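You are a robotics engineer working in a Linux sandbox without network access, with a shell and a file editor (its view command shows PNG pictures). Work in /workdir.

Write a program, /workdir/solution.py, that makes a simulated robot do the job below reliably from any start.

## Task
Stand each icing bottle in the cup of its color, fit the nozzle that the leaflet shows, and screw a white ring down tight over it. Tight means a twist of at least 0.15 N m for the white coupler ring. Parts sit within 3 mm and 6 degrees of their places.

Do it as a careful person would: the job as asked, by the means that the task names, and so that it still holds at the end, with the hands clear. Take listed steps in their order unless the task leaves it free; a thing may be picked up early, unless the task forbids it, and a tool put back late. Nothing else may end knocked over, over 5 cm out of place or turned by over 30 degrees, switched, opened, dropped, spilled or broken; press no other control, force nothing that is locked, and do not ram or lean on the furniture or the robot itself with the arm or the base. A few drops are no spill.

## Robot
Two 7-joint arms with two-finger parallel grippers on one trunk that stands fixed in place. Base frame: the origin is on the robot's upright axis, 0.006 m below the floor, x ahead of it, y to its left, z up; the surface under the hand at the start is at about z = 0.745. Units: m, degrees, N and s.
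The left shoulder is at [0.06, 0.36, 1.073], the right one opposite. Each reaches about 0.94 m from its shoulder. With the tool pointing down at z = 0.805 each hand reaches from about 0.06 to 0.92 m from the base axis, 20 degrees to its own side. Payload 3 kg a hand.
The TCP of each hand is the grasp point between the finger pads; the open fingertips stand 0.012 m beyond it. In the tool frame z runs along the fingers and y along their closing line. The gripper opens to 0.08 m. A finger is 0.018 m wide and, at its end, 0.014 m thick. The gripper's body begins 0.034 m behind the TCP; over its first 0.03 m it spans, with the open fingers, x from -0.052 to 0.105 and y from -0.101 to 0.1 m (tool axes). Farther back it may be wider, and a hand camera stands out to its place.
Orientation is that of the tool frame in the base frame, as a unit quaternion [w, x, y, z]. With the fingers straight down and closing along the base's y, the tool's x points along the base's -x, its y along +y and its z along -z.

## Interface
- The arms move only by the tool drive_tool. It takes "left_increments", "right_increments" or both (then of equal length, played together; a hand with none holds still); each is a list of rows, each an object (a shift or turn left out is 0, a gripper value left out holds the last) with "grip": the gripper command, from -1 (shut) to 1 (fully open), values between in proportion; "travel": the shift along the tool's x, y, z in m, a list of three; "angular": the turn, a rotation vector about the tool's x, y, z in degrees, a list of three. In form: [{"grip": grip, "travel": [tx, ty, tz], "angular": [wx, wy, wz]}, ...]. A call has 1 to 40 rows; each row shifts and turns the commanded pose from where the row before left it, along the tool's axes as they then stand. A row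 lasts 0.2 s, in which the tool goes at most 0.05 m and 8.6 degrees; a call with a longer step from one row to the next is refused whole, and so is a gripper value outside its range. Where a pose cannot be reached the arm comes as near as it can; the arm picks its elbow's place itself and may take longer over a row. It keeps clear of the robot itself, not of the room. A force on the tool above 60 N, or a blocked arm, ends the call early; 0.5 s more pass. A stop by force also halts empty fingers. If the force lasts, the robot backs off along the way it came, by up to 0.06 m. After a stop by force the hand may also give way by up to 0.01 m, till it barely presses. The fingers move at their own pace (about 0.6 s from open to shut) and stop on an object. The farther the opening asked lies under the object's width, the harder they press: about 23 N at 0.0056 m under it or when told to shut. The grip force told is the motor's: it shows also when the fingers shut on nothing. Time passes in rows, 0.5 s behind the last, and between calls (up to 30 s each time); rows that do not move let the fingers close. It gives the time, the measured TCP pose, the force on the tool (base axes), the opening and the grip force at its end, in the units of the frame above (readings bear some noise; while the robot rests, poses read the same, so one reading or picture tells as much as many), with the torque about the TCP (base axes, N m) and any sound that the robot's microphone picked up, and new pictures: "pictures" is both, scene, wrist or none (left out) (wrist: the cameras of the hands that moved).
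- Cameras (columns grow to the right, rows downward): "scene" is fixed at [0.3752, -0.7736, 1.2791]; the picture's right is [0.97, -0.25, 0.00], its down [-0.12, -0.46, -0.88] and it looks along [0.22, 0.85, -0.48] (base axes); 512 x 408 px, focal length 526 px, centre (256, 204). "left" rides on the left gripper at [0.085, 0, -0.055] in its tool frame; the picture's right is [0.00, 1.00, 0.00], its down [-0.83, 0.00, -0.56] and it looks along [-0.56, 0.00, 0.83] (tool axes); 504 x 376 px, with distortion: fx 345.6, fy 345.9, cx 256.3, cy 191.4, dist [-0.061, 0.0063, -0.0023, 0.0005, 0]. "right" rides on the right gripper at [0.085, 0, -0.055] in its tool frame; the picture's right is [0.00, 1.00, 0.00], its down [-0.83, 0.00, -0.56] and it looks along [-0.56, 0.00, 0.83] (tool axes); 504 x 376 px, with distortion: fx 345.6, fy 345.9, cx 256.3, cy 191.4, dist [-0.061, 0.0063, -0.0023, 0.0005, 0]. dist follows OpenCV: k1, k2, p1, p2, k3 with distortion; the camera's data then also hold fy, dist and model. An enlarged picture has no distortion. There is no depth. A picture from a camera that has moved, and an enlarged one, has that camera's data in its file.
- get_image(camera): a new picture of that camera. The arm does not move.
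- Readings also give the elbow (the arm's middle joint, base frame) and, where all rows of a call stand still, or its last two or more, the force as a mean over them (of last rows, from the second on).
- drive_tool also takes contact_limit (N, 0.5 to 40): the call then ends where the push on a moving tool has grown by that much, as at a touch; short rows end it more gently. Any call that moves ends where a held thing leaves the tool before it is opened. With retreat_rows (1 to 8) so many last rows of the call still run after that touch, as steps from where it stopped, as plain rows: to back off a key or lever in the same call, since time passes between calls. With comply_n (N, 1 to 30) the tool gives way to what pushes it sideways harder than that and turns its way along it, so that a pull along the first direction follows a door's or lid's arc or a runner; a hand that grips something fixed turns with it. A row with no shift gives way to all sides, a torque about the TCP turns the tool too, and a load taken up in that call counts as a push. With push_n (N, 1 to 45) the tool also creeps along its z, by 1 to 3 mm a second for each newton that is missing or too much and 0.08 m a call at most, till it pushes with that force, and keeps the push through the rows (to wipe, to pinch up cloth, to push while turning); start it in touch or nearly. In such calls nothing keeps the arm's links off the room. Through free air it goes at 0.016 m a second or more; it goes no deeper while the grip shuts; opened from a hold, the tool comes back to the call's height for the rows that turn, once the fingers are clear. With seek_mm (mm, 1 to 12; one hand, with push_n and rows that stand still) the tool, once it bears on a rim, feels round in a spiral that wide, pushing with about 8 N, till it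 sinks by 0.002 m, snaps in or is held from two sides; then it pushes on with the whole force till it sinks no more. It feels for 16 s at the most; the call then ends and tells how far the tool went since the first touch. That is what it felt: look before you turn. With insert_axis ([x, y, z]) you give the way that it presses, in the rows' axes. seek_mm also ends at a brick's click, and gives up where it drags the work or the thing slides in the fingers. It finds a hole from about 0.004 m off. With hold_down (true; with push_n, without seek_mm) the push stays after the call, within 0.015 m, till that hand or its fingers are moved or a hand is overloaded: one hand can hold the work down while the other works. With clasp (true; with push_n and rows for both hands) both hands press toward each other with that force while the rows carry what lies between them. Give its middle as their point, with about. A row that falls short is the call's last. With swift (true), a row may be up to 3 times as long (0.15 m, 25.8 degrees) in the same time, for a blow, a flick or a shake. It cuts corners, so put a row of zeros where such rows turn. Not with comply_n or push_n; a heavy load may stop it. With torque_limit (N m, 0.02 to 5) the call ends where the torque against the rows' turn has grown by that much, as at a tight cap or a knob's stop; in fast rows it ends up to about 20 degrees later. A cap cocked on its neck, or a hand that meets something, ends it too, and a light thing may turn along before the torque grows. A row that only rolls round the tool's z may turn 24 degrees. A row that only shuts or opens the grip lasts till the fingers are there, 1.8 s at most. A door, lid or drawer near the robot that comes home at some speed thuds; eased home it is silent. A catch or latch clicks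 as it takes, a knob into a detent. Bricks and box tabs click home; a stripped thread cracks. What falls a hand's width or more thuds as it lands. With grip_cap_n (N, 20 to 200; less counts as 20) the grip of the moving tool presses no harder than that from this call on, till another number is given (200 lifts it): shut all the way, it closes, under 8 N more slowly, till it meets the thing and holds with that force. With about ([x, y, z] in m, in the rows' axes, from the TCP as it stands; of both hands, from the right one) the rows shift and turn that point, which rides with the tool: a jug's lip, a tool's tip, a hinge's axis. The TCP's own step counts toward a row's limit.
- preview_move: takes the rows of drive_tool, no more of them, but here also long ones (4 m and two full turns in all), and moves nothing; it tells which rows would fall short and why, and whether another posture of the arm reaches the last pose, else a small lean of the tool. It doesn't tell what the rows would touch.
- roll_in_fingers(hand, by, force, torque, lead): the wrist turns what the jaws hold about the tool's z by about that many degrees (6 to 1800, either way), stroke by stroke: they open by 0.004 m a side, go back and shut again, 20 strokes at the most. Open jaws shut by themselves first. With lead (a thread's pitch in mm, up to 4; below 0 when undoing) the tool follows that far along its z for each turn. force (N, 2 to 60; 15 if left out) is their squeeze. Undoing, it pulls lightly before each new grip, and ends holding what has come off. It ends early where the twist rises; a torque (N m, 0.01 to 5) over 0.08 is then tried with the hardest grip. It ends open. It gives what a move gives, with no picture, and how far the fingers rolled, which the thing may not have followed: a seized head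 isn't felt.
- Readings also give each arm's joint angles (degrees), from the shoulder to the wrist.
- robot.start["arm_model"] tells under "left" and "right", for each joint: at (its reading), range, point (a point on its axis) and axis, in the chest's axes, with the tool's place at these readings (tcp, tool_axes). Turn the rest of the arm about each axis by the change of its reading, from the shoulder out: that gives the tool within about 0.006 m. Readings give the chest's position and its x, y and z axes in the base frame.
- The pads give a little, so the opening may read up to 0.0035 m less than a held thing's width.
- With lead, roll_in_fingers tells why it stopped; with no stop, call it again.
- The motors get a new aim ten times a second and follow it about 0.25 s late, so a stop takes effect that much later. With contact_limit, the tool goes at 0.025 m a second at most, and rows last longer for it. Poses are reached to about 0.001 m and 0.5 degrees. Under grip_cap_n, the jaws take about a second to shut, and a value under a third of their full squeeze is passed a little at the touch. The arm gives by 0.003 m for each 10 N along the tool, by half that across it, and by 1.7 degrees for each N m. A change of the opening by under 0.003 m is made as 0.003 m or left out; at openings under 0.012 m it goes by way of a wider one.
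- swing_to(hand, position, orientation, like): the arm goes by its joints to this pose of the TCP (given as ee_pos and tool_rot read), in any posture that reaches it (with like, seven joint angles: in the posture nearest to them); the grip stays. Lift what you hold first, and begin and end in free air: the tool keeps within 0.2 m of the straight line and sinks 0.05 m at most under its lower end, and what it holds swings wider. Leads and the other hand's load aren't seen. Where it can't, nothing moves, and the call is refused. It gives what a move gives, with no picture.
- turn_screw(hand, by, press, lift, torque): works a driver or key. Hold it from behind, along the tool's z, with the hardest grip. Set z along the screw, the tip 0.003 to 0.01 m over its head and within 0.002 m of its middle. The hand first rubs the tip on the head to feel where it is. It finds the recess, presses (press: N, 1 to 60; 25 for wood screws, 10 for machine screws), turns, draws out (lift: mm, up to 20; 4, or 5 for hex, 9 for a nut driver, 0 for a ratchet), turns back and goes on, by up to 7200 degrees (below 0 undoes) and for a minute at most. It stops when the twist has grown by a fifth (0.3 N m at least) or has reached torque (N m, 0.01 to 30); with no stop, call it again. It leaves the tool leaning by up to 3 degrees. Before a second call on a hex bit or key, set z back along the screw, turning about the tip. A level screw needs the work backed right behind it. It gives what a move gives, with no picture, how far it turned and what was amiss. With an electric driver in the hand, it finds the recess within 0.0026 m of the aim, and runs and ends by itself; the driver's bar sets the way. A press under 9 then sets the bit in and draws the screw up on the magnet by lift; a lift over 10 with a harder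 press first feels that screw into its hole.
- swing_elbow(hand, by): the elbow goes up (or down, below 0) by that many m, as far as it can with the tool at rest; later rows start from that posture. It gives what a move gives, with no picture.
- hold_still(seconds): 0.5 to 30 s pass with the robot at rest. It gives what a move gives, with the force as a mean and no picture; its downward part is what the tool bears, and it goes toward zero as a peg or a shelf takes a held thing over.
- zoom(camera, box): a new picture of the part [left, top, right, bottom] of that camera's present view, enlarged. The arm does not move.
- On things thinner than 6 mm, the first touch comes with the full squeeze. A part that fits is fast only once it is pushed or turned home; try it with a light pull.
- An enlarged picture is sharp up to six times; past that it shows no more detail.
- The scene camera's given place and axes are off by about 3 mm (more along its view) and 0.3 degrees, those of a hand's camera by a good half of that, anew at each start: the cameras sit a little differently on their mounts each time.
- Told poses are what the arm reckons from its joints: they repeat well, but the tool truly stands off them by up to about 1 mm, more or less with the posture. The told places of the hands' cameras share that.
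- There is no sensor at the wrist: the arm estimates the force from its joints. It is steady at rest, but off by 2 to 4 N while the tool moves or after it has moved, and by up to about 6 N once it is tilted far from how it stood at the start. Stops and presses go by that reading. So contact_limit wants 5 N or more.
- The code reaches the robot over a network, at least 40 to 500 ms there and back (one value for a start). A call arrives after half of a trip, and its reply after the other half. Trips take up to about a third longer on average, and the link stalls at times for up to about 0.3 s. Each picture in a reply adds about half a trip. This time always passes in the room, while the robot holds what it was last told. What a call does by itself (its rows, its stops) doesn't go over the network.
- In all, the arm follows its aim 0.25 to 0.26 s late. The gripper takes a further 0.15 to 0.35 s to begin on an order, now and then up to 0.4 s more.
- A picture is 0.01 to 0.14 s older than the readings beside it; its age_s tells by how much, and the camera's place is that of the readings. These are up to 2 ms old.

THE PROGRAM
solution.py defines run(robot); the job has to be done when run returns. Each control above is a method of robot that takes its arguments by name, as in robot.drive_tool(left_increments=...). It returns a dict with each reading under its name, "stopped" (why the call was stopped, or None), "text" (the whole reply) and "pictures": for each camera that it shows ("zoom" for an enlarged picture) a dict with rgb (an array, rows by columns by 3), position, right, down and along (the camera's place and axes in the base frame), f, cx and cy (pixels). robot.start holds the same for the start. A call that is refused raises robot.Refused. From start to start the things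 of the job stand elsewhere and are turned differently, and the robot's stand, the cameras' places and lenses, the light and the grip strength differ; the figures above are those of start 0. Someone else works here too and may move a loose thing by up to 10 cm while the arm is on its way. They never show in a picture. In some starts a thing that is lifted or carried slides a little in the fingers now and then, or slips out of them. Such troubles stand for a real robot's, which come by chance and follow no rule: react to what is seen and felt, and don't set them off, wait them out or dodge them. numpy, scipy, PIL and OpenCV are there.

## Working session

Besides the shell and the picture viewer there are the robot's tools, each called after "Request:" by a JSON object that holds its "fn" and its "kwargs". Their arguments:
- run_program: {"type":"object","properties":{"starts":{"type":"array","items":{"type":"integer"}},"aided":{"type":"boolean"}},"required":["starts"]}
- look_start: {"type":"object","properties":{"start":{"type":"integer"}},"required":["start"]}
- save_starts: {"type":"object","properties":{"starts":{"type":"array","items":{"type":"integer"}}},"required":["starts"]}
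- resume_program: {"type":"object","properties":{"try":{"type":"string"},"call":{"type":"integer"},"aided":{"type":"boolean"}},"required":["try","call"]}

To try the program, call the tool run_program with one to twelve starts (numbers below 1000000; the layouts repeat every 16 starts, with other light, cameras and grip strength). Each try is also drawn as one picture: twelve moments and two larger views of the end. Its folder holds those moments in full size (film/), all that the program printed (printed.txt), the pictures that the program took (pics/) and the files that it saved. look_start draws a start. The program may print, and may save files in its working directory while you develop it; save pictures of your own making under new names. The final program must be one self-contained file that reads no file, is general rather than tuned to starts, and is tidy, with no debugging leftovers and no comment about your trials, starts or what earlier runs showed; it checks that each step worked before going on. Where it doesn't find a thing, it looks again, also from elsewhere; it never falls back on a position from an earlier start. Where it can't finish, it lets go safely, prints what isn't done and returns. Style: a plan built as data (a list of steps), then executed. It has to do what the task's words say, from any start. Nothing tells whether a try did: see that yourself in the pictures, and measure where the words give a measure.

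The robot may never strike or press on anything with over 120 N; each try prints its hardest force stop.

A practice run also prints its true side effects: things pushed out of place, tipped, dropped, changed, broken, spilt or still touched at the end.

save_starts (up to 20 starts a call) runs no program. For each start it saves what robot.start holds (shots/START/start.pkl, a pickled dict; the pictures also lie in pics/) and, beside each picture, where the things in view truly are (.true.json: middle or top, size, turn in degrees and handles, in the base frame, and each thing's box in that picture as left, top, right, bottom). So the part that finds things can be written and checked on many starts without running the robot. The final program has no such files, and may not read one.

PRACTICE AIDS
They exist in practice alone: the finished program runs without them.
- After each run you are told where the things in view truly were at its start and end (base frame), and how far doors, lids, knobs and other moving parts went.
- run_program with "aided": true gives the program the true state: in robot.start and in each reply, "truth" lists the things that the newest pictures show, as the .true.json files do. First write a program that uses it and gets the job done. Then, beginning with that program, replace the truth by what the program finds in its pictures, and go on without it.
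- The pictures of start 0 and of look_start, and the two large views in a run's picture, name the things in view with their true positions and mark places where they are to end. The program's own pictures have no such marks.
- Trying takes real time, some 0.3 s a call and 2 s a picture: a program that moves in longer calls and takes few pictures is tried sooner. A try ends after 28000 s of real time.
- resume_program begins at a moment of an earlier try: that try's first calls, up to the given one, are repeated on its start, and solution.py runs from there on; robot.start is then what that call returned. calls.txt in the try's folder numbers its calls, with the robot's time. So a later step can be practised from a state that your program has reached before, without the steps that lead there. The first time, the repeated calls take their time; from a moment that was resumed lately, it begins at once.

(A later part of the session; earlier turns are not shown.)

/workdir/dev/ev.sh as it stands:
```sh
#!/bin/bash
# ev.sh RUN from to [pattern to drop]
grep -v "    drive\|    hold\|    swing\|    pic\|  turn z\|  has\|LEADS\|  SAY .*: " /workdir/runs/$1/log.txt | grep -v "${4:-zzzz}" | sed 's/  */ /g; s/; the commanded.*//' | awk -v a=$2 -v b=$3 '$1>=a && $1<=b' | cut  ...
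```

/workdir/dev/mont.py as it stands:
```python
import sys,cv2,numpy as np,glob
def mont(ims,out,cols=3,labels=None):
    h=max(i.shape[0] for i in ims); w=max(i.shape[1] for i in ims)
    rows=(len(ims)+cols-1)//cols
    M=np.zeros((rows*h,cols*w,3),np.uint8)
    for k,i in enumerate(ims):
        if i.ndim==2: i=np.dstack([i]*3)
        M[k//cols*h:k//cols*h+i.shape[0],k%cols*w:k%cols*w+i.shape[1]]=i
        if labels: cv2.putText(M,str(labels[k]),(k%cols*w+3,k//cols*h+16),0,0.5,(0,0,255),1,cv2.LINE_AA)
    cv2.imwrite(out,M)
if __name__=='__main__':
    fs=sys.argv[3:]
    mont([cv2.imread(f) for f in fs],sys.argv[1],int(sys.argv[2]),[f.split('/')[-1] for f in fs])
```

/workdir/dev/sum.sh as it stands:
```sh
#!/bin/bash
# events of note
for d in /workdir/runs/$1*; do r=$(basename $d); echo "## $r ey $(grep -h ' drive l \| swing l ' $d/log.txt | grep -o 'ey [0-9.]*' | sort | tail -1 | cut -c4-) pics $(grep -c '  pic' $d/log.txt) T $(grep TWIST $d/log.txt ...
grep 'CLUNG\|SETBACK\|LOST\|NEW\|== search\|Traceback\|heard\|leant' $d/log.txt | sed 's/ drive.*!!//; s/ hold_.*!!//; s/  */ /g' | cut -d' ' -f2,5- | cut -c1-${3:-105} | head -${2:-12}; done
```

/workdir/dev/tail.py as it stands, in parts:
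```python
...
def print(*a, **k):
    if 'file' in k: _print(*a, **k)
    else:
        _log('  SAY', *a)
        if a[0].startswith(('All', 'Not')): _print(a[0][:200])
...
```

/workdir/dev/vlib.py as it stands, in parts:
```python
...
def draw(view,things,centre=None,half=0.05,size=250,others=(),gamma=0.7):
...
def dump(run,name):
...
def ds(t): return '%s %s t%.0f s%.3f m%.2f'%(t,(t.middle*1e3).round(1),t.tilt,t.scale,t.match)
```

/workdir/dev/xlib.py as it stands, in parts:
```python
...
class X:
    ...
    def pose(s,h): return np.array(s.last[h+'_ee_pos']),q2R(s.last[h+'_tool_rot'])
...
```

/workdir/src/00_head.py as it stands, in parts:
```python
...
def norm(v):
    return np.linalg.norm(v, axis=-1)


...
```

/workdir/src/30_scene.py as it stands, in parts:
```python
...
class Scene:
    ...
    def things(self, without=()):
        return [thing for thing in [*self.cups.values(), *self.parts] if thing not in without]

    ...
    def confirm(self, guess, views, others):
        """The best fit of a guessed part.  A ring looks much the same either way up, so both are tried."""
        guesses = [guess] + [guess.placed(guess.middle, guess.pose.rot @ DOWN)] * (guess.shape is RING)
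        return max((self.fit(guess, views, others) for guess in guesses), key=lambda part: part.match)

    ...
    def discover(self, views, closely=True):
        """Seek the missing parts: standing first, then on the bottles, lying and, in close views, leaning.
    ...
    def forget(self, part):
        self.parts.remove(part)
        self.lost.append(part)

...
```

Request:
{"fn": "run_program", "kwargs": {"starts": [227,230,235,236,237,238,239,240,241,242,243,244], "aided": true}}

```text
start 227: the program ran to its end; ended at 1067 s after 806 calls; force stops 0; side effects: none; picture: runs/054_start227/film.png
truly, at the start (base frame, m): pink icing bottle middle [0.752, 0.024, 0.787], turned -171.0 degrees; gold star nozzle middle [0.521, -0.213, 0.765], turned 137.0 degrees; yellow icing bottle middle [0.501, 0.167, 0.787], turned -115.0 degrees; silver round nozzle middle [0.572, -0.443, 0.765], turned 49.0 degrees; green icing bottle middle [0.743, -0.06, 0.787], turned -56.0 degrees; blue ribbon nozzle middle [0.825, -0.473, 0.765], turned 96.0 degrees; white coupler ring middle [0.752, -0.192, 0.752], turned 143.0 degrees; white coupler ring middle [0.571, -0.544, 0.752], turned -158.0 degrees; white coupler ring middle [0.613, -0.364, 0.752], turned 70.0 degrees; nozzle peg board middle [0.697, -0.387, 0.753], turned -92.0 degrees
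truly, at the end (base frame, m): pink icing bottle middle [0.621, -0.048, 0.791], turned -64.0 degrees; gold star nozzle middle [0.621, -0.048, 0.846], turned -88.0 degrees; yellow icing bottle middle [0.617, -0.134, 0.791], turned -170.0 degrees; silver round nozzle middle [0.618, -0.135, 0.846], turned 40.0 degrees; green icing bottle middle [0.614, -0.219, 0.791], turned -12.0 degrees; blue ribbon nozzle middle [0.614, -0.219, 0.846], turned -127.0 degrees; white coupler ring middle [0.621, -0.048, 0.823], turned 81.0 degrees; white coupler ring middle [0.614, -0.219, 0.823], turned 144.0 degrees; white coupler ring middle [0.617, -0.134, 0.823], turned -136.0 degrees
All done.

start 230: the program ran to its end; ended at 1431 s after 1024 calls; force stops 0; side effects: none; picture: runs/054_start230/film.png
truly, at the start (base frame, m): pink icing bottle middle [0.614, 0.333, 0.787], turned -142.0 degrees; gold star nozzle middle [0.663, -0.205, 0.763], turned 18.0 degrees; yellow icing bottle middle [0.711, 0.266, 0.787], turned -151.0 degrees; silver round nozzle middle [0.738, 0.151, 0.763], turned -144.0 degrees; green icing bottle middle [0.513, 0.22, 0.787], turned 118.0 degrees; blue ribbon nozzle middle [0.854, -0.08, 0.763], turned 83.0 degrees; white coupler ring middle [0.555, -0.033, 0.749], turned 122.0 degrees; white coupler ring middle [0.816, 0.036, 0.749], turned -109.0 degrees; white coupler ring middle [0.602, -0.272, 0.749], turned -119.0 degrees; nozzle peg board middle [0.809, -0.126, 0.75], turned -76.0 degrees
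truly, at the end (base frame, m): pink icing bottle middle [0.636, 0.181, 0.791], turned -122.0 degrees; gold star nozzle middle [0.637, 0.181, 0.85], turned 93.0 degrees; yellow icing bottle middle [0.659, 0.094, 0.791], turned -160.0 degrees; silver round nozzle middle [0.659, 0.094, 0.85], turned -161.0 degrees; green icing bottle middle [0.681, 0.005, 0.791], turned -130.0 degrees; blue ribbon nozzle middle [0.681, 0.005, 0.85], turned -62.0 degrees; white coupler ring middle [0.636, 0.181, 0.825], turned -86.0 degrees; white coupler ring middle [0.659, 0.094, 0.825], turned -80.0 degrees; white coupler ring middle [0.681, 0.005, 0.825], turned 119.0 degrees
All done.

start 235: the program ran to its end; ended at 1157 s after 831 calls; force stops 0; side effects: none; picture: runs/054_start235/film.png
truly, at the start (base frame, m): pink icing bottle middle [0.519, 0.208, 0.786], turned 108.0 degrees; gold star nozzle middle [0.56, -0.085, 0.764], turned -17.0 degrees; yellow icing bottle middle [0.609, 0.195, 0.786], turned 128.0 degrees; silver round nozzle middle [0.47, -0.221, 0.764], turned 79.0 degrees; green icing bottle middle [0.747, 0.039, 0.786], turned 125.0 degrees; blue ribbon nozzle middle [0.861, -0.197, 0.774], turned -37.0 degrees; white coupler ring middle [0.553, -0.265, 0.751], turned -94.0 degrees; white coupler ring middle [0.685, -0.214, 0.751], turned -134.0 degrees; white coupler ring middle [0.604, -0.425, 0.751], turned -120.0 degrees; leaflet middle [0.925, 0.092, 0.876], turned -85.0 degrees; nozzle peg board middle [0.84, -0.257, 0.752], turned -84.0 degrees
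truly, at the end (base frame, m): pink icing bottle middle [0.655, 0.089, 0.79], turned 147.0 degrees; gold star nozzle middle [0.656, 0.088, 0.845], turned 97.0 degrees; yellow icing bottle middle [0.667, 0.005, 0.79], turned -4.0 degrees; silver round nozzle middle [0.668, 0.004, 0.845], turned -67.0 degrees; green icing bottle middle [0.68, -0.079, 0.79], turned 3.0 degrees; blue ribbon nozzle middle [0.681, -0.079, 0.845], turned 114.0 degrees; white coupler ring middle [0.667, 0.005, 0.821], turned -75.0 degrees; white coupler ring middle [0.655, 0.089, 0.821], turned 29.0 degrees; white coupler ring middle [0.68, -0.079, 0.821], turned -74.0 degrees
All done.

start 236: the program ran to its end; ended at 1122 s after 830 calls; force stops 0; side effects: none; picture: runs/054_start236/film.png
truly, at the start (base frame, m): pink icing bottle middle [0.466, 0.201, 0.776], turned -61.0 degrees; gold star nozzle middle [0.469, -0.258, 0.754], turned 90.0 degrees; yellow icing bottle middle [0.675, -0.112, 0.776], turned -93.0 degrees; silver round nozzle middle [0.405, -0.139, 0.754], turned -160.0 degrees; green icing bottle middle [0.639, 0.133, 0.776], turned -40.0 degrees; blue ribbon nozzle middle [0.537, -0.34, 0.744], turned 77.0 degrees; white coupler ring middle [0.447, -0.045, 0.741], turned 52.0 degrees; white coupler ring middle [0.524, -0.578, 0.741], turned -123.0 degrees; white coupler ring middle [0.787, -0.46, 0.741], turned 48.0 degrees; nozzle peg board middle [0.606, -0.369, 0.742], turned -107.0 degrees; leaflet middle [0.873, -0.154, 0.876], turned -105.0 degrees
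truly, at the end (base frame, m): pink icing bottle middle [0.556, -0.03, 0.78], turned -50.0 degrees; gold star nozzle middle [0.557, -0.03, 0.836], turned 135.0 degrees; yellow icing bottle middle [0.557, -0.115, 0.78], turned 4.0 degrees; silver round nozzle middle [0.557, -0.116, 0.836], turned -61.0 degrees; green icing bottle middle [0.556, -0.201, 0.78], turned 41.0 degrees; blue ribbon nozzle middle [0.556, -0.202, 0.836], turned 110.0 degrees; white coupler ring middle [0.556, -0.03, 0.812], turned 129.0 degrees; white coupler ring middle [0.556, -0.201, 0.812], turned 50.0 degrees; white coupler ring middle [0.557, -0.115, 0.812], turned -109.0 degrees
All done.

start 237: the program ran to its end; ended at 1114 s after 773 calls; force stops 0; side effects: none; picture: runs/054_start237/film.png
truly, at the start (base frame, m): pink icing bottle middle [0.758, 0.171, 0.783], turned -14.0 degrees; gold star nozzle middle [0.42, -0.051, 0.761], turned -139.0 degrees; yellow icing bottle middle [0.767, 0.263, 0.783], turned 10.0 degrees; silver round nozzle middle [0.804, -0.26, 0.761], turned 26.0 degrees; green icing bottle middle [0.452, 0.237, 0.783], turned 96.0 degrees; blue ribbon nozzle middle [0.526, -0.371, 0.761], turned -165.0 degrees; white coupler ring middle [0.565, -0.269, 0.749], turned -124.0 degrees; white coupler ring middle [0.531, -0.195, 0.749], turned -83.0 degrees; white coupler ring middle [0.516, 0.015, 0.749], turned 2.0 degrees; nozzle peg board middle [0.72, -0.211, 0.75], turned -93.0 degrees
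truly, at the end (base frame, m): pink icing bottle middle [0.648, 0.126, 0.787], turned -69.0 degrees; gold star nozzle middle [0.649, 0.126, 0.841], turned -168.0 degrees; yellow icing bottle middle [0.644, 0.044, 0.787], turned -86.0 degrees; silver round nozzle middle [0.645, 0.044, 0.841], turned -26.0 degrees; green icing bottle middle [0.64, -0.04, 0.787], turned -26.0 degrees; blue ribbon nozzle middle [0.64, -0.04, 0.841], turned 148.0 degrees; white coupler ring middle [0.64, -0.04, 0.818], turned -34.0 degrees; white coupler ring middle [0.644, 0.044, 0.818], turned 36.0 degrees; white coupler ring middle [0.648, 0.126, 0.818], turned 107.0 degrees
All done.

start 238: the program ran to its end; ended at 1090 s after 774 calls; force stops 0; side effects: none; picture: runs/054_start238/film.png
truly, at the start (base frame, m): pink icing bottle middle [0.718, -0.018, 0.776], turned -67.0 degrees; gold star nozzle middle [0.714, -0.232, 0.754], turned 137.0 degrees; yellow icing bottle middle [0.498, 0.121, 0.776], turned -7.0 degrees; silver round nozzle middle [0.389, -0.323, 0.754], turned 21.0 degrees; green icing bottle middle [0.704, -0.159, 0.776], turned 68.0 degrees; blue ribbon nozzle middle [0.709, -0.298, 0.754], turned -177.0 degrees; white coupler ring middle [0.454, -0.148, 0.741], turned 71.0 degrees; white coupler ring middle [0.476, -0.397, 0.741], turned 46.0 degrees; white coupler ring middle [0.582, -0.607, 0.741], turned -69.0 degrees; nozzle peg board middle [0.63, -0.392, 0.742], turned -97.0 degrees
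truly, at the end (base frame, m): pink icing bottle middle [0.584, -0.046, 0.781], turned -124.0 degrees; gold star nozzle middle [0.585, -0.047, 0.837], turned 93.0 degrees; yellow icing bottle middle [0.573, -0.132, 0.781], turned -78.0 degrees; silver round nozzle middle [0.573, -0.132, 0.837], turned -76.0 degrees; green icing bottle middle [0.563, -0.219, 0.781], turned 129.0 degrees; blue ribbon nozzle middle [0.563, -0.218, 0.837], turned -91.0 degrees; white coupler ring middle [0.584, -0.046, 0.813], turned -136.0 degrees; white coupler ring middle [0.573, -0.132, 0.813], turned -176.0 degrees; white coupler ring middle [0.563, -0.219, 0.813], turned -100.0 degrees
All done.

start 239: the program ran to its end; ended at 1246 s after 900 calls; force stops 0; side effects: none; picture: runs/054_start239/film.png
truly, at the start (base frame, m): pink icing bottle middle [0.671, 0.326, 0.787], turned 30.0 degrees; gold star nozzle middle [0.48, -0.162, 0.763], turned -21.0 degrees; yellow icing bottle middle [0.74, 0.031, 0.787], turned -49.0 degrees; silver round nozzle middle [0.855, -0.243, 0.763], turned 82.0 degrees; green icing bottle middle [0.482, 0.043, 0.787], turned -31.0 degrees; blue ribbon nozzle middle [0.455, -0.057, 0.763], turned -36.0 degrees; white coupler ring middle [0.87, -0.148, 0.749], turned -133.0 degrees; white coupler ring middle [0.642, -0.227, 0.749], turned -109.0 degrees; white coupler ring middle [0.524, -0.257, 0.749], turned 105.0 degrees; nozzle peg board middle [0.725, -0.127, 0.75], turned -86.0 degrees
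truly, at the end (base frame, m): pink icing bottle middle [0.613, 0.207, 0.791], turned 167.0 degrees; gold star nozzle middle [0.613, 0.207, 0.85], turned 159.0 degrees; yellow icing bottle middle [0.619, 0.116, 0.791], turned 141.0 degrees; silver round nozzle middle [0.618, 0.116, 0.85], turned -115.0 degrees; green icing bottle middle [0.624, 0.025, 0.791], turned 114.0 degrees; blue ribbon nozzle middle [0.624, 0.024, 0.85], turned 110.0 degrees; white coupler ring middle [0.619, 0.116, 0.825], turned 59.0 degrees; white coupler ring middle [0.613, 0.207, 0.825], turned 19.0 degrees; white coupler ring middle [0.624, 0.025, 0.825], turned -152.0 degrees
All done.

start 240: the program ran to its end; ended at 1169 s after 788 calls; force stops 0; side effects: none; picture: runs/054_start240/film.png
truly, at the start (base frame, m): pink icing bottle middle [0.73, 0.175, 0.786], turned -68.0 degrees; gold star nozzle middle [0.519, -0.066, 0.765], turned 117.0 degrees; yellow icing bottle middle [0.641, 0.296, 0.786], turned -24.0 degrees; silver round nozzle middle [0.619, -0.281, 0.765], turned -99.0 degrees; green icing bottle middle [0.539, 0.212, 0.786], turned -22.0 degrees; blue ribbon nozzle middle [0.562, 0.07, 0.765], turned 121.0 degrees; white coupler ring middle [0.749, 0.105, 0.753], turned 13.0 degrees; white coupler ring middle [0.66, -0.172, 0.753], turned -121.0 degrees; white coupler ring middle [0.705, -0.313, 0.753], turned -53.0 degrees; nozzle peg board middle [0.772, -0.212, 0.754], turned -84.0 degrees
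truly, at the end (base frame, m): pink icing bottle middle [0.648, 0.107, 0.79], turned -146.0 degrees; gold star nozzle middle [0.648, 0.107, 0.843], turned 61.0 degrees; yellow icing bottle middle [0.656, 0.028, 0.79], turned -123.0 degrees; silver round nozzle middle [0.657, 0.027, 0.843], turned -173.0 degrees; green icing bottle middle [0.664, -0.053, 0.79], turned -153.0 degrees; blue ribbon nozzle middle [0.665, -0.054, 0.843], turned 31.0 degrees; white coupler ring middle [0.648, 0.107, 0.82], turned 79.0 degrees; white coupler ring middle [0.656, 0.028, 0.82], turned -30.0 degrees; white coupler ring middle [0.664, -0.053, 0.82], turned 37.0 degrees
All done.

start 241: the program ran to its end; ended at 1663 s after 1081 calls; force stops 0; side effects: none; picture: runs/054_start241/film.png
truly, at the start (base frame, m): pink icing bottle middle [0.619, 0.355, 0.78], turned -11.0 degrees; gold star nozzle middle [0.698, -0.332, 0.758], turned 34.0 degrees; yellow icing bottle middle [0.758, -0.088, 0.78], turned 155.0 degrees; silver round nozzle middle [0.694, -0.185, 0.746], turned -111.0 degrees; green icing bottle middle [0.549, -0.119, 0.78], turned -145.0 degrees; blue ribbon nozzle middle [0.834, -0.191, 0.758], turned 34.0 degrees; white coupler ring middle [0.652, -0.197, 0.745], turned -114.0 degrees; white coupler ring middle [0.546, -0.197, 0.745], turned 4.0 degrees; white coupler ring middle [0.632, -0.373, 0.745], turned -76.0 degrees; nozzle peg board middle [0.773, -0.248, 0.746], turned -81.0 degrees; leaflet middle [0.894, 0.133, 0.87], turned -76.0 degrees
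truly, at the end (base frame, m): pink icing bottle middle [0.633, 0.07, 0.784], turned -67.0 degrees; gold star nozzle middle [0.633, 0.07, 0.839], turned 41.0 degrees; yellow icing bottle middle [0.645, -0.014, 0.784], turned 133.0 degrees; silver round nozzle middle [0.646, -0.015, 0.839], turned -60.0 degrees; green icing bottle middle [0.66, -0.099, 0.784], turned -165.0 degrees; blue ribbon nozzle middle [0.66, -0.099, 0.839], turned -30.0 degrees; white coupler ring middle [0.645, -0.014, 0.816], turned 9.0 degrees; white coupler ring middle [0.633, 0.07, 0.816], turned 151.0 degrees; white coupler ring middle [0.66, -0.099, 0.816], turned 78.0 degrees
All done.

start 242: the program ran to its end; ended at 1286 s after 912 calls; force stops 0; side effects: none; picture: runs/054_start242/film.png
truly, at the start (base frame, m): pink icing bottle middle [0.555, 0.224, 0.781], turned -40.0 degrees; gold star nozzle middle [0.474, -0.485, 0.76], turned -142.0 degrees; yellow icing bottle middle [0.678, 0.143, 0.781], turned -5.0 degrees; silver round nozzle middle [0.739, -0.339, 0.76], turned 132.0 degrees; green icing bottle middle [0.689, 0.349, 0.781], turned -2.0 degrees; blue ribbon nozzle middle [0.671, -0.115, 0.76], turned -45.0 degrees; white coupler ring middle [0.339, -0.313, 0.747], turned 93.0 degrees; white coupler ring middle [0.451, -0.244, 0.747], turned 78.0 degrees; white coupler ring middle [0.487, -0.421, 0.747], turned -22.0 degrees; nozzle peg board middle [0.642, -0.326, 0.748], turned -92.0 degrees; leaflet middle [0.865, -0.001, 0.875], turned -104.0 degrees
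truly, at the end (base frame, m): pink icing bottle middle [0.561, 0.009, 0.785], turned 144.0 degrees; gold star nozzle middle [0.561, 0.009, 0.838], turned -60.0 degrees; yellow icing bottle middle [0.559, -0.073, 0.785], turned 89.0 degrees; silver round nozzle middle [0.559, -0.073, 0.838], turned -87.0 degrees; green icing bottle middle [0.557, -0.156, 0.785], turned -20.0 degrees; blue ribbon nozzle middle [0.557, -0.156, 0.838], turned 9.0 degrees; white coupler ring middle [0.559, -0.073, 0.816], turned -47.0 degrees; white coupler ring middle [0.561, 0.009, 0.816], turned 30.0 degrees; white coupler ring middle [0.557, -0.156, 0.816], turned 119.0 degrees
All done.

start 243: the program ran to its end; ended at 1296 s after 810 calls; force stops 0; side effects: none; picture: runs/054_start243/film.png
truly, at the start (base frame, m): pink icing bottle middle [0.752, 0.024, 0.787], turned -171.0 degrees; gold star nozzle middle [0.521, -0.213, 0.765], turned 137.0 degrees; yellow icing bottle middle [0.501, 0.167, 0.787], turned -115.0 degrees; silver round nozzle middle [0.572, -0.443, 0.765], turned 49.0 degrees; green icing bottle middle [0.743, -0.06, 0.787], turned -56.0 degrees; blue ribbon nozzle middle [0.825, -0.473, 0.765], turned 96.0 degrees; white coupler ring middle [0.752, -0.192, 0.752], turned 143.0 degrees; white coupler ring middle [0.571, -0.544, 0.752], turned -158.0 degrees; white coupler ring middle [0.613, -0.364, 0.752], turned 70.0 degrees; nozzle peg board middle [0.697, -0.387, 0.753], turned -92.0 degrees
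truly, at the end (base frame, m): pink icing bottle middle [0.621, -0.048, 0.791], turned 73.0 degrees; gold star nozzle middle [0.621, -0.047, 0.846], turned 48.0 degrees; yellow icing bottle middle [0.617, -0.133, 0.791], turned 134.0 degrees; silver round nozzle middle [0.617, -0.133, 0.846], turned -19.0 degrees; green icing bottle middle [0.614, -0.219, 0.791], turned -100.0 degrees; blue ribbon nozzle middle [0.614, -0.219, 0.846], turned 42.0 degrees; white coupler ring middle [0.621, -0.048, 0.823], turned -142.0 degrees; white coupler ring middle [0.614, -0.219, 0.823], turned -72.0 degrees; white coupler ring middle [0.617, -0.133, 0.823], turned 166.0 degrees
All done.

start 244: the program ran to its end; ended at 1162 s after 732 calls; force stops 0; side effects: none; picture: runs/054_start244/film.png
truly, at the start (base frame, m): pink icing bottle middle [0.656, 0.157, 0.789], turned -40.0 degrees; gold star nozzle middle [0.729, -0.074, 0.768], turned 118.0 degrees; yellow icing bottle middle [0.714, -0.189, 0.789], turned -37.0 degrees; silver round nozzle middle [0.548, -0.401, 0.768], turned -179.0 degrees; green icing bottle middle [0.553, 0.053, 0.789], turned 53.0 degrees; blue ribbon nozzle middle [0.407, -0.183, 0.768], turned -155.0 degrees; white coupler ring middle [0.823, -0.405, 0.755], turned -27.0 degrees; white coupler ring middle [0.463, -0.488, 0.755], turned 91.0 degrees; white coupler ring middle [0.487, -0.385, 0.755], turned -145.0 degrees; nozzle peg board middle [0.69, -0.351, 0.756], turned -93.0 degrees
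truly, at the end (base frame, m): pink icing bottle middle [0.615, -0.015, 0.793], turned -20.0 degrees; gold star nozzle middle [0.615, -0.016, 0.847], turned 159.0 degrees; yellow icing bottle middle [0.611, -0.098, 0.793], turned 22.0 degrees; silver round nozzle middle [0.611, -0.098, 0.847], turned -128.0 degrees; green icing bottle middle [0.607, -0.18, 0.793], turned 19.0 degrees; blue ribbon nozzle middle [0.607, -0.18, 0.847], turned -163.0 degrees; white coupler ring middle [0.611, -0.098, 0.824], turned 83.0 degrees; white coupler ring middle [0.607, -0.18, 0.824], turned -171.0 degrees; white coupler ring middle [0.615, -0.015, 0.824], turned -22.0 degrees
All done.
```

```bash
cd /workdir; dev/sum.sh 054 14 110
```

```text
## 054_start227 ey 0.36 pics 118 T 0.31 0.48 0.31  wr 0 slid 0
124 SETBACK stopped in row 3 (right hand): the held thing left the tool; the commanded pose is now the measure
126 SETBACK the green bottle slipped out of the fingers
126 == search ['green']
132 LOST 40 white ring [ 751.6 -191.2 751.7] t0 m0.69 err[-0.4 0.8 -0.3]/0
132 NEW 40 green bottle [ 719.8 -140.4 769.9] t90 m0.78 err[-0.2 0.6 0.9]/90
132 NEW 40 white ring [ 752. -191.4 753.5] t0 m0.71 err[0. 0.6 1.5]/0
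201 LOST 56 green bottle [489. -79.6 791.2] t10 m0.00 err[ 4. -8.6 4.2]/0
201 NEW 56 green bottle [484.8 -71. 787.1] t0 m0.84 err[-0.2 -0. 0.1]/0
## 054_start230 ey 0.44 pics 126 T 0.43 0.30 0.41  wr 1 slid 0
199 SETBACK something is in the way of the gold nozzle
208 LOST 59 white ring [ 602.5 -271.9 748.7] t0 m0.75 err[-59.5 -9.9 -0.3]/0
208 NEW 59 white ring [ 662.4 -261.9 748.8] t0 m0.77 err[ 0.4 0.1 -0.2]/0
278 CLUNG 2
## 054_start235 ey 0.36 pics 122 T 0.31 0.26 0.45  wr 0 slid 2
38 LOST 17 green bottle [745.9 38. 786. ] t0 m0.68 err[ -3.1 -74. -0. ]/0
46 == search ['green']
51 NEW 21 green bottle [749.4 111.6 785.6] t0 m0.63 err[ 0.4 -0.4 -0.4]/0
## 054_start236 ey 0.36 pics 116 T 0.48 0.34 0.36  wr 0 slid 1
45 LOST 19 silver nozzle [ 404.8 -138.8 753.3] t0 m0.56 err[-53.2 9.2 -0.7]/0
45 NEW 19 silver nozzle [ 437.6 -145.1 753.2] t0 m0.45 err[-20.4 2.9 -0.8]/0
81 LOST 28 blue nozzle [ 527.9 -336.1 757.5] t27 m0.00 err[ 0.9 26.9 3.5]/0
81 NEW 28 blue nozzle [ 526.6 -363.7 753.9] t0 m0.69 err[-0.4 -0.7 -0.1]/0
87 LOST 30 silver nozzle [ 437.6 -145.1 753.2] t0 m0.45 err[-20.4 2.9 -0.8]/0
87 NEW 30 silver nozzle [ 458.6 -149.4 752.9] t0 m0.81 err[ 0.6 -1.4 -1.1]/0
## 054_start237 ey 0.41 pics 99 T 0.32 0.38 0.28  wr 0 slid 0
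55 LOST 21 pink bottle [758.9 171. 783.2] t0 m0.81 err[17.9 65. 0.2]/0
55 NEW 21 pink bottle [741. 106.4 782.6] t0 m0.83 err[-0. 0.4 -0.4]/0
## 054_start238 ey 0.36 pics 97 T 0.37 0.31 0.30  wr 0 slid 0
## 054_start239 ey 0.45 pics 128 T 0.25 0.32 0.27  wr 0 slid 0
99 CLUNG 2
## 054_start240 ey 0.39 pics 102 T 0.37 0.42 0.42  wr 1 slid 0
590 heard: thud | stopped in row 3 (right hand): the held thing left the tool; the commanded pose is now the m
590 SETBACK stopped in row 3 (right hand): the held thing left the tool; the commanded pose is now the measure
592 SETBACK the white ring slipped out of the fingers
592 == search ['white']
598 NEW 92 white ring [ 687.7 -249.8 753.2] t0 m0.77 err[-1.3 1.2 0.2]/0
## 054_start241 ey 0.42 pics 184 T 0.36 0.29 0.33  wr 0 slid 0
36 LOST 16 silver nozzle [ 695.4 -187.4 742.7] t103 m0.33 err[ 1.4 -2.4 -3.3]/105
43 == search ['silver']
55 LOST 24 silver nozzle [806.8 62.8 771.1] t71 m0.40 err[112.8 247.8 25.1]/105
59 LOST 26 silver nozzle [633.7 -22.4 762.5] t60 m0.32 err[-60.3 162.6 16.5]/105
106 NEW 44 silver nozzle [ 620.2 -105.6 753.6] t144 m0.52 err[-73.8 79.4 7.6]/105
111 LOST 46 silver nozzle [ 620.2 -105.6 753.6] t144 m0.52 err[-73.8 79.4 7.6]/105
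121 LOST 51 silver nozzle [ 693.8 -181.7 750.6] t101 m0.44 err[-0.2 3.3 4.6]/105
131 LOST 56 silver nozzle [ 554.1 -197.7 763. ] t4 m0.27 err[-139.9 -12.7 17. ]/105
146 LOST 61 silver nozzle [614.9 70.1 756.2] t63 m0.37 err[-79.1 255.1 10.2]/105
151 LOST 63 silver nozzle [612.9 52.5 762.3] t13 m0.37 err[-81.1 237.5 16.3]/105
155 LOST 65 silver nozzle [659.7 117.1 764.2] t0 m0.29 err[-34.3 302.1 18.2]/105
165 LOST 70 silver nozzle [642. 22.1 788.8] t50 m0.49 err[-52. 207.1 42.8]/105
170 LOST 72 silver nozzle [653.4 2.6 767.4] t50 m0.45 err[-40.6 187.6 21.4]/105
174 LOST 74 silver nozzle [615.1 32.4 780. ] t7 m0.32 err[-78.9 217.4 34. ]/105
## 054_start242 ey 0.37 pics 113 T 0.38 0.36 0.35  wr 0 slid 1
182 CLUNG 2
## 054_start243 ey 0.36 pics 110 T 0.20 0.28 0.28  wr 0 slid 1
632 heard: thud | stopped in row 4 (right hand): the held thing left the tool; the commanded pose is now the m
632 SETBACK stopped in row 4 (right hand): the held thing left the tool; the commanded pose is now the measure
634 SETBACK the white ring slipped out of the fingers
634 == search ['white']
640 NEW 100 white ring [ 587.9 -434.5 751.5] t0 m0.75 err[-0.1 0.5 -0.5]/0
## 054_start244 ey 0.37 pics 99 T 0.36 0.26 0.20  wr 0 slid 0
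84 LOST 29 yellow bottle [ 716.2 -189. 789.6] t0 m0.78 err[-57.8 -8. 0.6]/0
84 NEW 29 yellow bottle [ 774.5 -181.3 789.8] t0 m0.82 err[ 0.5 -0.3 0.8]/0
```

```bash
cd /workdir; dev/ev.sh 054_start241 30 330 "cup \[\|seen.*ring\|seen.*bottle" | head -90
```

```text
 36 52.9 LOST 16 silver nozzle [ 695.4 -187.4 742.7] t103 m0.33 err[ 1.4 -2.4 -3.3]/105
 36 52.9 table 0.7369 scale 1.002 [array([-2.6, -0.6, -0.1]), array([ 2.3, 0.1, -1.4])]
 36 52.9 == read_leaflet
 39 63.2 leaflet {'pink': 'gold', 'yellow': 'silver', 'green': 'blue'}
 39 63.2 == take_stock
 43 70.5 == search ['silver']
 49 83.2 seen 22 blue nozzle [ 832.9 -189.9 758.2] t0 m0.63 err[-1.1 1.1 0.2]/0 d [-2.6 -0.4 -0.4]
 49 83.2 seen 22 gold nozzle [ 697.1 -330.5 757.6] t0 m0.57 err[-0.9 1.5 -0.4]/0 d [-2. -0.3 0.9]
 55 98.5 LOST 24 silver nozzle [806.8 62.8 771.1] t71 m0.40 err[112.8 247.8 25.1]/105
 59 106.0 LOST 26 silver nozzle [633.7 -22.4 762.5] t60 m0.32 err[-60.3 162.6 16.5]/105
 59 106.0 == survey
 92 149.5 table 0.7369 scale 1.002 [array([-2.6, -0.6, -0.1]), array([ 2.3, 0.1, -1.4])]
 100 171.0 seen 41 blue nozzle [ 833.5 -191. 759.7] t0 m0.54 err[-0.5 0. 1.7]/0 d [ 0.6 -1.1 1.5]
 100 171.0 seen 41 gold nozzle [ 697.6 -330.8 758.6] t0 m0.49 err[-0.4 1.2 0.6]/0 d [ 0.5 -0.3 1.1]
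 106 188.4 NEW 44 silver nozzle [ 620.2 -105.6 753.6] t144 m0.52 err[-73.8 79.4 7.6]/105
 111 203.8 LOST 46 silver nozzle [ 620.2 -105.6 753.6] t144 m0.52 err[-73.8 79.4 7.6]/105
 121 230.9 LOST 51 silver nozzle [ 693.8 -181.7 750.6] t101 m0.44 err[-0.2 3.3 4.6]/105
 131 257.2 LOST 56 silver nozzle [ 554.1 -197.7 763. ] t4 m0.27 err[-139.9 -12.7 17. ]/105
 146 286.8 LOST 61 silver nozzle [614.9 70.1 756.2] t63 m0.37 err[-79.1 255.1 10.2]/105
 151 297.6 LOST 63 silver nozzle [612.9 52.5 762.3] t13 m0.37 err[-81.1 237.5 16.3]/105
 155 307.2 LOST 65 silver nozzle [659.7 117.1 764.2] t0 m0.29 err[-34.3 302.1 18.2]/105
 165 328.7 LOST 70 silver nozzle [642. 22.1 788.8] t50 m0.49 err[-52. 207.1 42.8]/105
 170 339.8 LOST 72 silver nozzle [653.4 2.6 767.4] t50 m0.45 err[-40.6 187.6 21.4]/105
 174 349.4 LOST 74 silver nozzle [615.1 32.4 780. ] t7 m0.32 err[-78.9 217.4 34. ]/105
 180 366.5 seen 76 blue nozzle [ 833.9 -188.9 758.4] t0 m0.63 err[-0.1 2.1 0.4]/0 d [ 0.4 2. -1.3]
 184 376.5 LOST 78 silver nozzle [678.9 -59.3 748.1] t96 m0.39 err[-15.1 125.7 2.1]/105
 189 385.5 LOST 80 silver nozzle [ 696.8 -101.7 750.3] t89 m0.32 err[ 2.8 83.3 4.3]/105
 189 385.5 == survey
 217 424.0 table 0.7369 scale 1.002 [array([-2.6, -0.6, -0.1]), array([ 2.3, 0.1, -1.4])]
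 217 424.0 SETBACK no silver part is to be seen
 217 424.0 walled []
 217 424.0 == fit bottle pink
 223 442.1 PICK pink bottle left cost 0.01 pitch 0 lean 0 twist 104 open 76 at [619.3 355. 792. ] tilt 0
 232 455.7 inhand0 pink bottle m0.85 d [-0.3 -0.8] size 0.987 true off [-0.7 0.1 -0.4] tilt 0
 232 455.7 PUT left cost 0.01 pitch 0 lean 0 twist 108 open 76 at [632.2 69.8 796.2] tilt 0
 235 458.9 inhand1 pink bottle m0.84 d [ 0.3 -1.4] size 0.996 true off [-0.8 0. -0.5] tilt 0
 241 468.1 lower -0.2 aim [-1.2 1.8] end [-0. -0. -0.2]
 251 479.8 == fit bottle yellow
 255 488.0 seen 102 blue nozzle [ 834.1 -190.9 757. ] t0 m0.70 err[ 0.1 0.1 -1. ]/0 d [ 0.2 -1.9 -1.4]
 255 488.0 NEW 102 silver nozzle [ 693.5 -184.8 746.4] t104 m0.62 err[-0.5 0.2 0.4]/105
 255 488.0 PICK yellow bottle right cost 0.11 pitch 0 lean 0 twist 51 open 76 at [757.9 -88.7 792. ] tilt 0
 266 509.0 inhand0 yellow bottle m0.87 d [ 0.1 -1.2] size 0.990 true off [ 0.1 0.3 -0.3] tilt 0
 266 509.0 PUT right cost 0.05 pitch 0 lean 0 twist 31 open 76 at [646.3 -14.4 796.7] tilt 0
 269 511.9 inhand1 yellow bottle m0.87 d [-0. -0.4] size 0.993 true off [-0.6 0.1 -0.1] tilt 0
 273 519.1 lower -0.3 aim [1.1 0.1] end [ 0.7 -0. -0.3]
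 282 530.1 == fit bottle green
 287 537.9 PICK green bottle right cost 0.05 pitch 0 lean 0 twist 41 open 76 at [ 549.5 -119.2 792.1] tilt 0
 296 550.0 inhand0 green bottle m0.84 d [ 0. -1.3] size 0.986 true off [-0.8 -0.1 -0.1] tilt 0
 296 550.0 PUT right cost 0.04 pitch 0 lean 0 twist 24 open 76 at [658.2 -99.2 795.6] tilt 0
 299 553.6 inhand1 green bottle m0.86 d [ 0.1 -0. ] size 1.001 true off [-0. 0.3 -0.5] tilt 0
 307 565.1 lower -0.3 aim [ 0.3 -0.5] end [ 0.8 0.1 -0.3]
 316 576.1 seen 116 silver nozzle [ 692.5 -183.4 747.9] t101 m0.52 err[-1.5 1.6 1.9]/105 d [-0.7 1.2 0.5]
 316 576.1 == fit nozzle pink
 323 585.8 seen 118 gold nozzle [ 697.4 -331.6 757.3] t0 m0.65 err[-0.6 0.4 -0.7]/0 d [-0.1 -0.8 -1.3]
 323 585.8 PICK gold nozzle right cost 1.17 pitch 0 lean 0 twist 48 open 52 at [ 697.4 -331.6 751. ] tilt 0
```

```bash
cd /workdir; cat dev/vlib.py; cat dev/r5.py; ls runs/054_start241 | head -30
```

```text
import sys,glob,pickle,time
sys.path.insert(0,'/workdir/dev')
PIXEL_OFFSET=0.5
exec(''.join(open(f).read() for f in sorted(glob.glob('/workdir/src/*.py'))))
from mont import mont
np.set_printoptions(precision=4,suppress=True,linewidth=170)
def draw(view,things,centre=None,half=0.05,size=250,others=(),gamma=0.7):
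    if centre is None: c=complex(*view.valid.shape[::-1])/2; k=1; W,H=view.valid.shape[::-1]
    else: c=view.project(np.array(centre)); k=size/(2*half/view.grain(np.array(centre))); W=H=size
    M=np.array([[k,0,W/2-k*c.real],[0,k,H/2-k*c.imag]])
    im=cv2.warpAffine(np.uint8(255*(np.clip(view.rgb[...,::-1],0,255)/255)**gamma),M,(W,H),flags=cv2.INTER_CUBIC)
    for i,t in enumerate(things):
        P,_=visible_outline(t,view,[o for o in others if o is not t])
        for p in (view.project(P)-c)*k+complex(W/2,H/2): cv2.circle(im,(int(round(p.real*16)),int(round(p.imag*16))),10,[(0,0,255),(255,255,0),(255,0,255)][i%3],-1,cv2.LINE_AA,4)
    return im
from xlib import q2R
CAMP=np.array([0.085,0,-0.055]); CAMAX=np.array([[0,1,0],[-0.8259,0,-0.5639],[-0.5639,0,0.8259]]).T
def toolof(p):
    R=np.array([p['right'],p['down'],p['along']]).T@CAMAX.T; return Pose(p['position']-R@CAMP,R)
def mount(p,w=0.0802):
    v=View(p); tool=toolof(p); W=Gripper(w).finger_edges()
    f=max([refine(Thing(W,1,tool.shifted(tool.rot@s*MM)),[v],UPRIGHT,spans=(1.5,0.8,0.3)) for s in lattice([-2,2],[-2,2],[-4,0,4])],key=lambda t:t.match)
    return -tool.local(f.pose.pos)
def load(s,folder='data'):
    pics,T,st=pickle.load(open(f'/workdir/{folder}/s{s}.pkl','rb'))
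    m={h:mount(st['pictures'][h]) for h in ('left','right')}
    mk=lambda c,p: View(p,toolof(p).rot@m[c],Gripper(0.08).finger_corners(toolof(p)))
    return [mk(c,p) for t,c,p in pics if t=='survey'],[mk(c,p) for t,c,p in pics if t!='survey'],T,st,m
STARTS=[98,101,102,103,104,106,107,109,110,111,113,124]
def tscale(T): return [t for t in T if 'peg' in t['name']][0]['size'][0]/0.2
def tthings(T,s=None):
    s=s or tscale(T); out=[]
    for t in T:
        n=t['name'].split()
        sh=BOTTLE if n[-1]=='bottle' else RING if n[-1]=='ring' else NOZZLES[n[0]] if n[-1]=='nozzle' else None
        if sh is None: continue
        th=Thing(sh,s,Pose(np.array(t['centre'])-Z*sh.height*s/2,np.eye(3)),n[0]); th.ttilt=t.get('tilt',0); out.append(th)
    return out
class Fake:
    def __init__(s,st): s.start=st
    def get_image(s,camera): return {'pictures':s.start['pictures']}
def arms_of(st): return [Arm(Fake(st),h) for h in ('left','right')]
def hs(h): return h and '%s c%.1f p%.0f l%.0f o%.0f'%(h.arm.side[0],h.cost,angle(-h.tool.axis,h.part.pose.axis),angle(-h.tool.axis,Z),h.opening*1e3)
def unpk(t):
    k,c,s,p,m=t; return Thing(CUP if k=='cup' else SHAPES[k][c],s,Pose(*p),c,m)
def dump(run,name):
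    import os
    d=pickle.load(open(f'/workdir/runs/{run}/{name}.pkl','rb')); lf=None; S=None
    f=f'/workdir/runs/{run}/scene.pkl'
    if os.path.exists(f):
        sc=pickle.load(open(f,'rb')); lf=Leaflet.__new__(Leaflet); lf.frame=Pose(*sc['leaflet'][0]); lf.width,lf.height=sc['leaflet'][1:]
        S=Scene.__new__(Scene); S.fixed=cKDTree(sc['fixed']); S.spots=sc['spots']; S.leaflet=lf; S.lost=[]; S.botched=[]; S.leads=[]
        if 'parts' in d: S.table,S.scale=d['table'],d['scale']; S.parts=[unpk(t) for t in d['parts']]; S.cups={t[1]:unpk(t) for t in d['cups']}
    return [View(*v,None if name.startswith('sur') else lf) for v in d['views']],S,d
def names(run,tag): return sorted(f.split('/')[-1][:-4] for f in glob.glob(f'/workdir/runs/{run}/{tag}*.pkl'))
import json
def picfiles(run): return sorted([f for f in glob.glob(f'/workdir/runs/{run}/pics/*.png') if not f.split('/')[-1].startswith('000')],key=lambda f:int(f.split('/')[-1].split('_')[0]))
def rawpic(f):
    p=json.load(open(f[:-4]+'.json')); p={k:np.array(v) if isinstance(v,list) else v for k,v in p.items()}; p['rgb']=cv2.imread(f)[...,::-1].copy(); p['side']='left' if 'left' in f.split('/')[-1] else 'right'; return p
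class Replay:
    def __init__(s,run):
        s.F=picfiles(run); s.m={p['side']:mount(p) for p in map(rawpic,s.F[:2])}
    def view(s,n,leaflet=None,w=0.08):
        p=rawpic(s.F[n-1]); v=View(p,toolof(p).rot@s.m[p['side']],Gripper(w).finger_corners(toolof(p)),leaflet); v.tool=toolof(p); v.side=p['side']; return v
    def views(s,ns,leaflet=None,w=0.08): return [s.view(n,leaflet,w) for n in ns]
def ds(t): return '%s %s t%.0f s%.3f m%.2f'%(t,(t.middle*1e3).round(1),t.tilt,t.scale,t.match)
from vlib import *
run=sys.argv[1]; F=picfiles(run); G=[l.split() for l in open(f'/workdir/runs/{run}/calls.txt') if 'get_image' in l]
a,b=map(float,sys.argv[2:4]); ims=[]
for n,(f,g) in enumerate(zip(F,G),1):
    if a<float(g[1])<b:
        im=cv2.resize(cv2.imread(f)[40:,84:420],(250,250)); cv2.putText(im,f'{n} c{g[0]} {float(g[1]):.0f}s',(3,14),0,0.5,(0,255,255),1); ims.append(im)
ims=ims[:30]
while len(ims)%6: ims.append(ims[0]*0)
cv2.imwrite('v.png',np.vstack([np.hstack(ims[i:i+6]) for i in range(0,len(ims),6)]))
calls.txt
film
film.png
hand096.pkl
hand097.pkl
hand104.pkl
hand105.pkl
hand112.pkl
hand113.pkl
hand120.pkl
hand121.pkl
hand128.pkl
hand135.pkl
hand136.pkl
hand143.pkl
hand150.pkl
hand151.pkl
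hand158.pkl
hand159.pkl
hand168.pkl
hand169.pkl
hand178.pkl
hand179.pkl
leaf017.pkl
log.txt
pics
printed.txt
scene.pkl
solution.py
sur014.pkl
```

```bash
cd /workdir/dev; cat > r15.py <<'E'
from vlib import *
run='054_start241'
V,S,d=dump(run,'upd116'); true=[p for p in S.parts if p.colour=='silver'][0]; print('true',ds(true),true.pose.axis)
rows=[]
for n in ('upd016','upd022','upd051'):
    V,S,d=dump(run,n); g=[p for p in S.parts if p.colour=='silver']
    oth=S.things(g); c=S.confirm(true,V,oth); print(n,len(V),'from true:',ds(c),c.pose.axis, [round(norm(v.eye-true.middle),2) for v in V])
    T=[c]
    if g:
        c2=S.confirm(g[0],V,oth); print('   guess',ds(g[0]),g[0].pose.axis,'->',ds(c2),c2.pose.axis); T.append(c2)
        S.forget(g[0])
    S.discover(V); print('   disc',[ds(p) for p in S.parts if p.colour=='silver'],[ds(p) for p in S.leads[:3]])
    rows.append(np.hstack([draw(v,t,true.middle,0.05,250,oth) for v in V[:2] for t in ([],T)]))
cv2.imwrite('v.png',np.vstack(rows))
E
python r15.py
```

```text
true silver nozzle [ 693.5 -184.8  746.4] t104 s1.002 m0.62 [-0.9611  0.1372 -0.2396]
upd016 2 from true: silver nozzle [ 693.3 -184.7  747. ] t103 s1.002 m0.46 [-0.9665  0.1123 -0.231 ] [np.float64(0.22), np.float64(0.22)]
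   guess silver nozzle [ 695.4 -187.4  742.7] t103 s1.002 m0.33 [-0.9629  0.1418 -0.2295] -> silver nozzle [ 693.8 -186.9  745.1] t100 s1.002 m0.30 [-0.9661  0.1835 -0.1815]
   disc [] ['silver nozzle [660.9 -30.5 770.2] t74 s1.002 m0.50', 'silver nozzle [617.8 -87.6 755. ] t140 s1.002 m0.39', 'silver nozzle [650.3 -14.  746.9] t95 s1.002 m0.38']
upd022 3 from true: silver nozzle [ 692.  -185.6  748.5] t101 s1.002 m0.36 [-0.9814  0.044  -0.1867] [np.float64(0.31), np.float64(0.31), np.float64(0.31)]
   disc [] ['silver nozzle [ 691.9 -185.9  748.3] t100 s1.002 m0.35', 'silver nozzle [806.8  62.7 771.2] t71 s1.002 m0.40', 'silver nozzle [663.9  37.7 758. ] t66 s1.002 m0.33']
upd051 2 from true: silver nozzle [ 692.9 -184.7  747.2] t103 s1.002 m0.44 [-0.9679  0.1131 -0.2246] [np.float64(0.23), np.float64(0.23)]
   guess silver nozzle [ 693.8 -181.7  750.6] t101 s1.002 m0.44 [-0.959   0.2021 -0.1987] -> silver nozzle [ 691.9 -182.6  750.8] t94 s1.002 m0.34 [-0.9726  0.221  -0.0726]
   disc [] ['silver nozzle [ 590.8 -132.3  807.9] t0 s1.002 m0.39', 'silver nozzle [625.2 -63.9 752. ] t79 s1.002 m0.37', 'silver nozzle [624.4  -7.6 752.2] t95 s1.002 m0.35']
```

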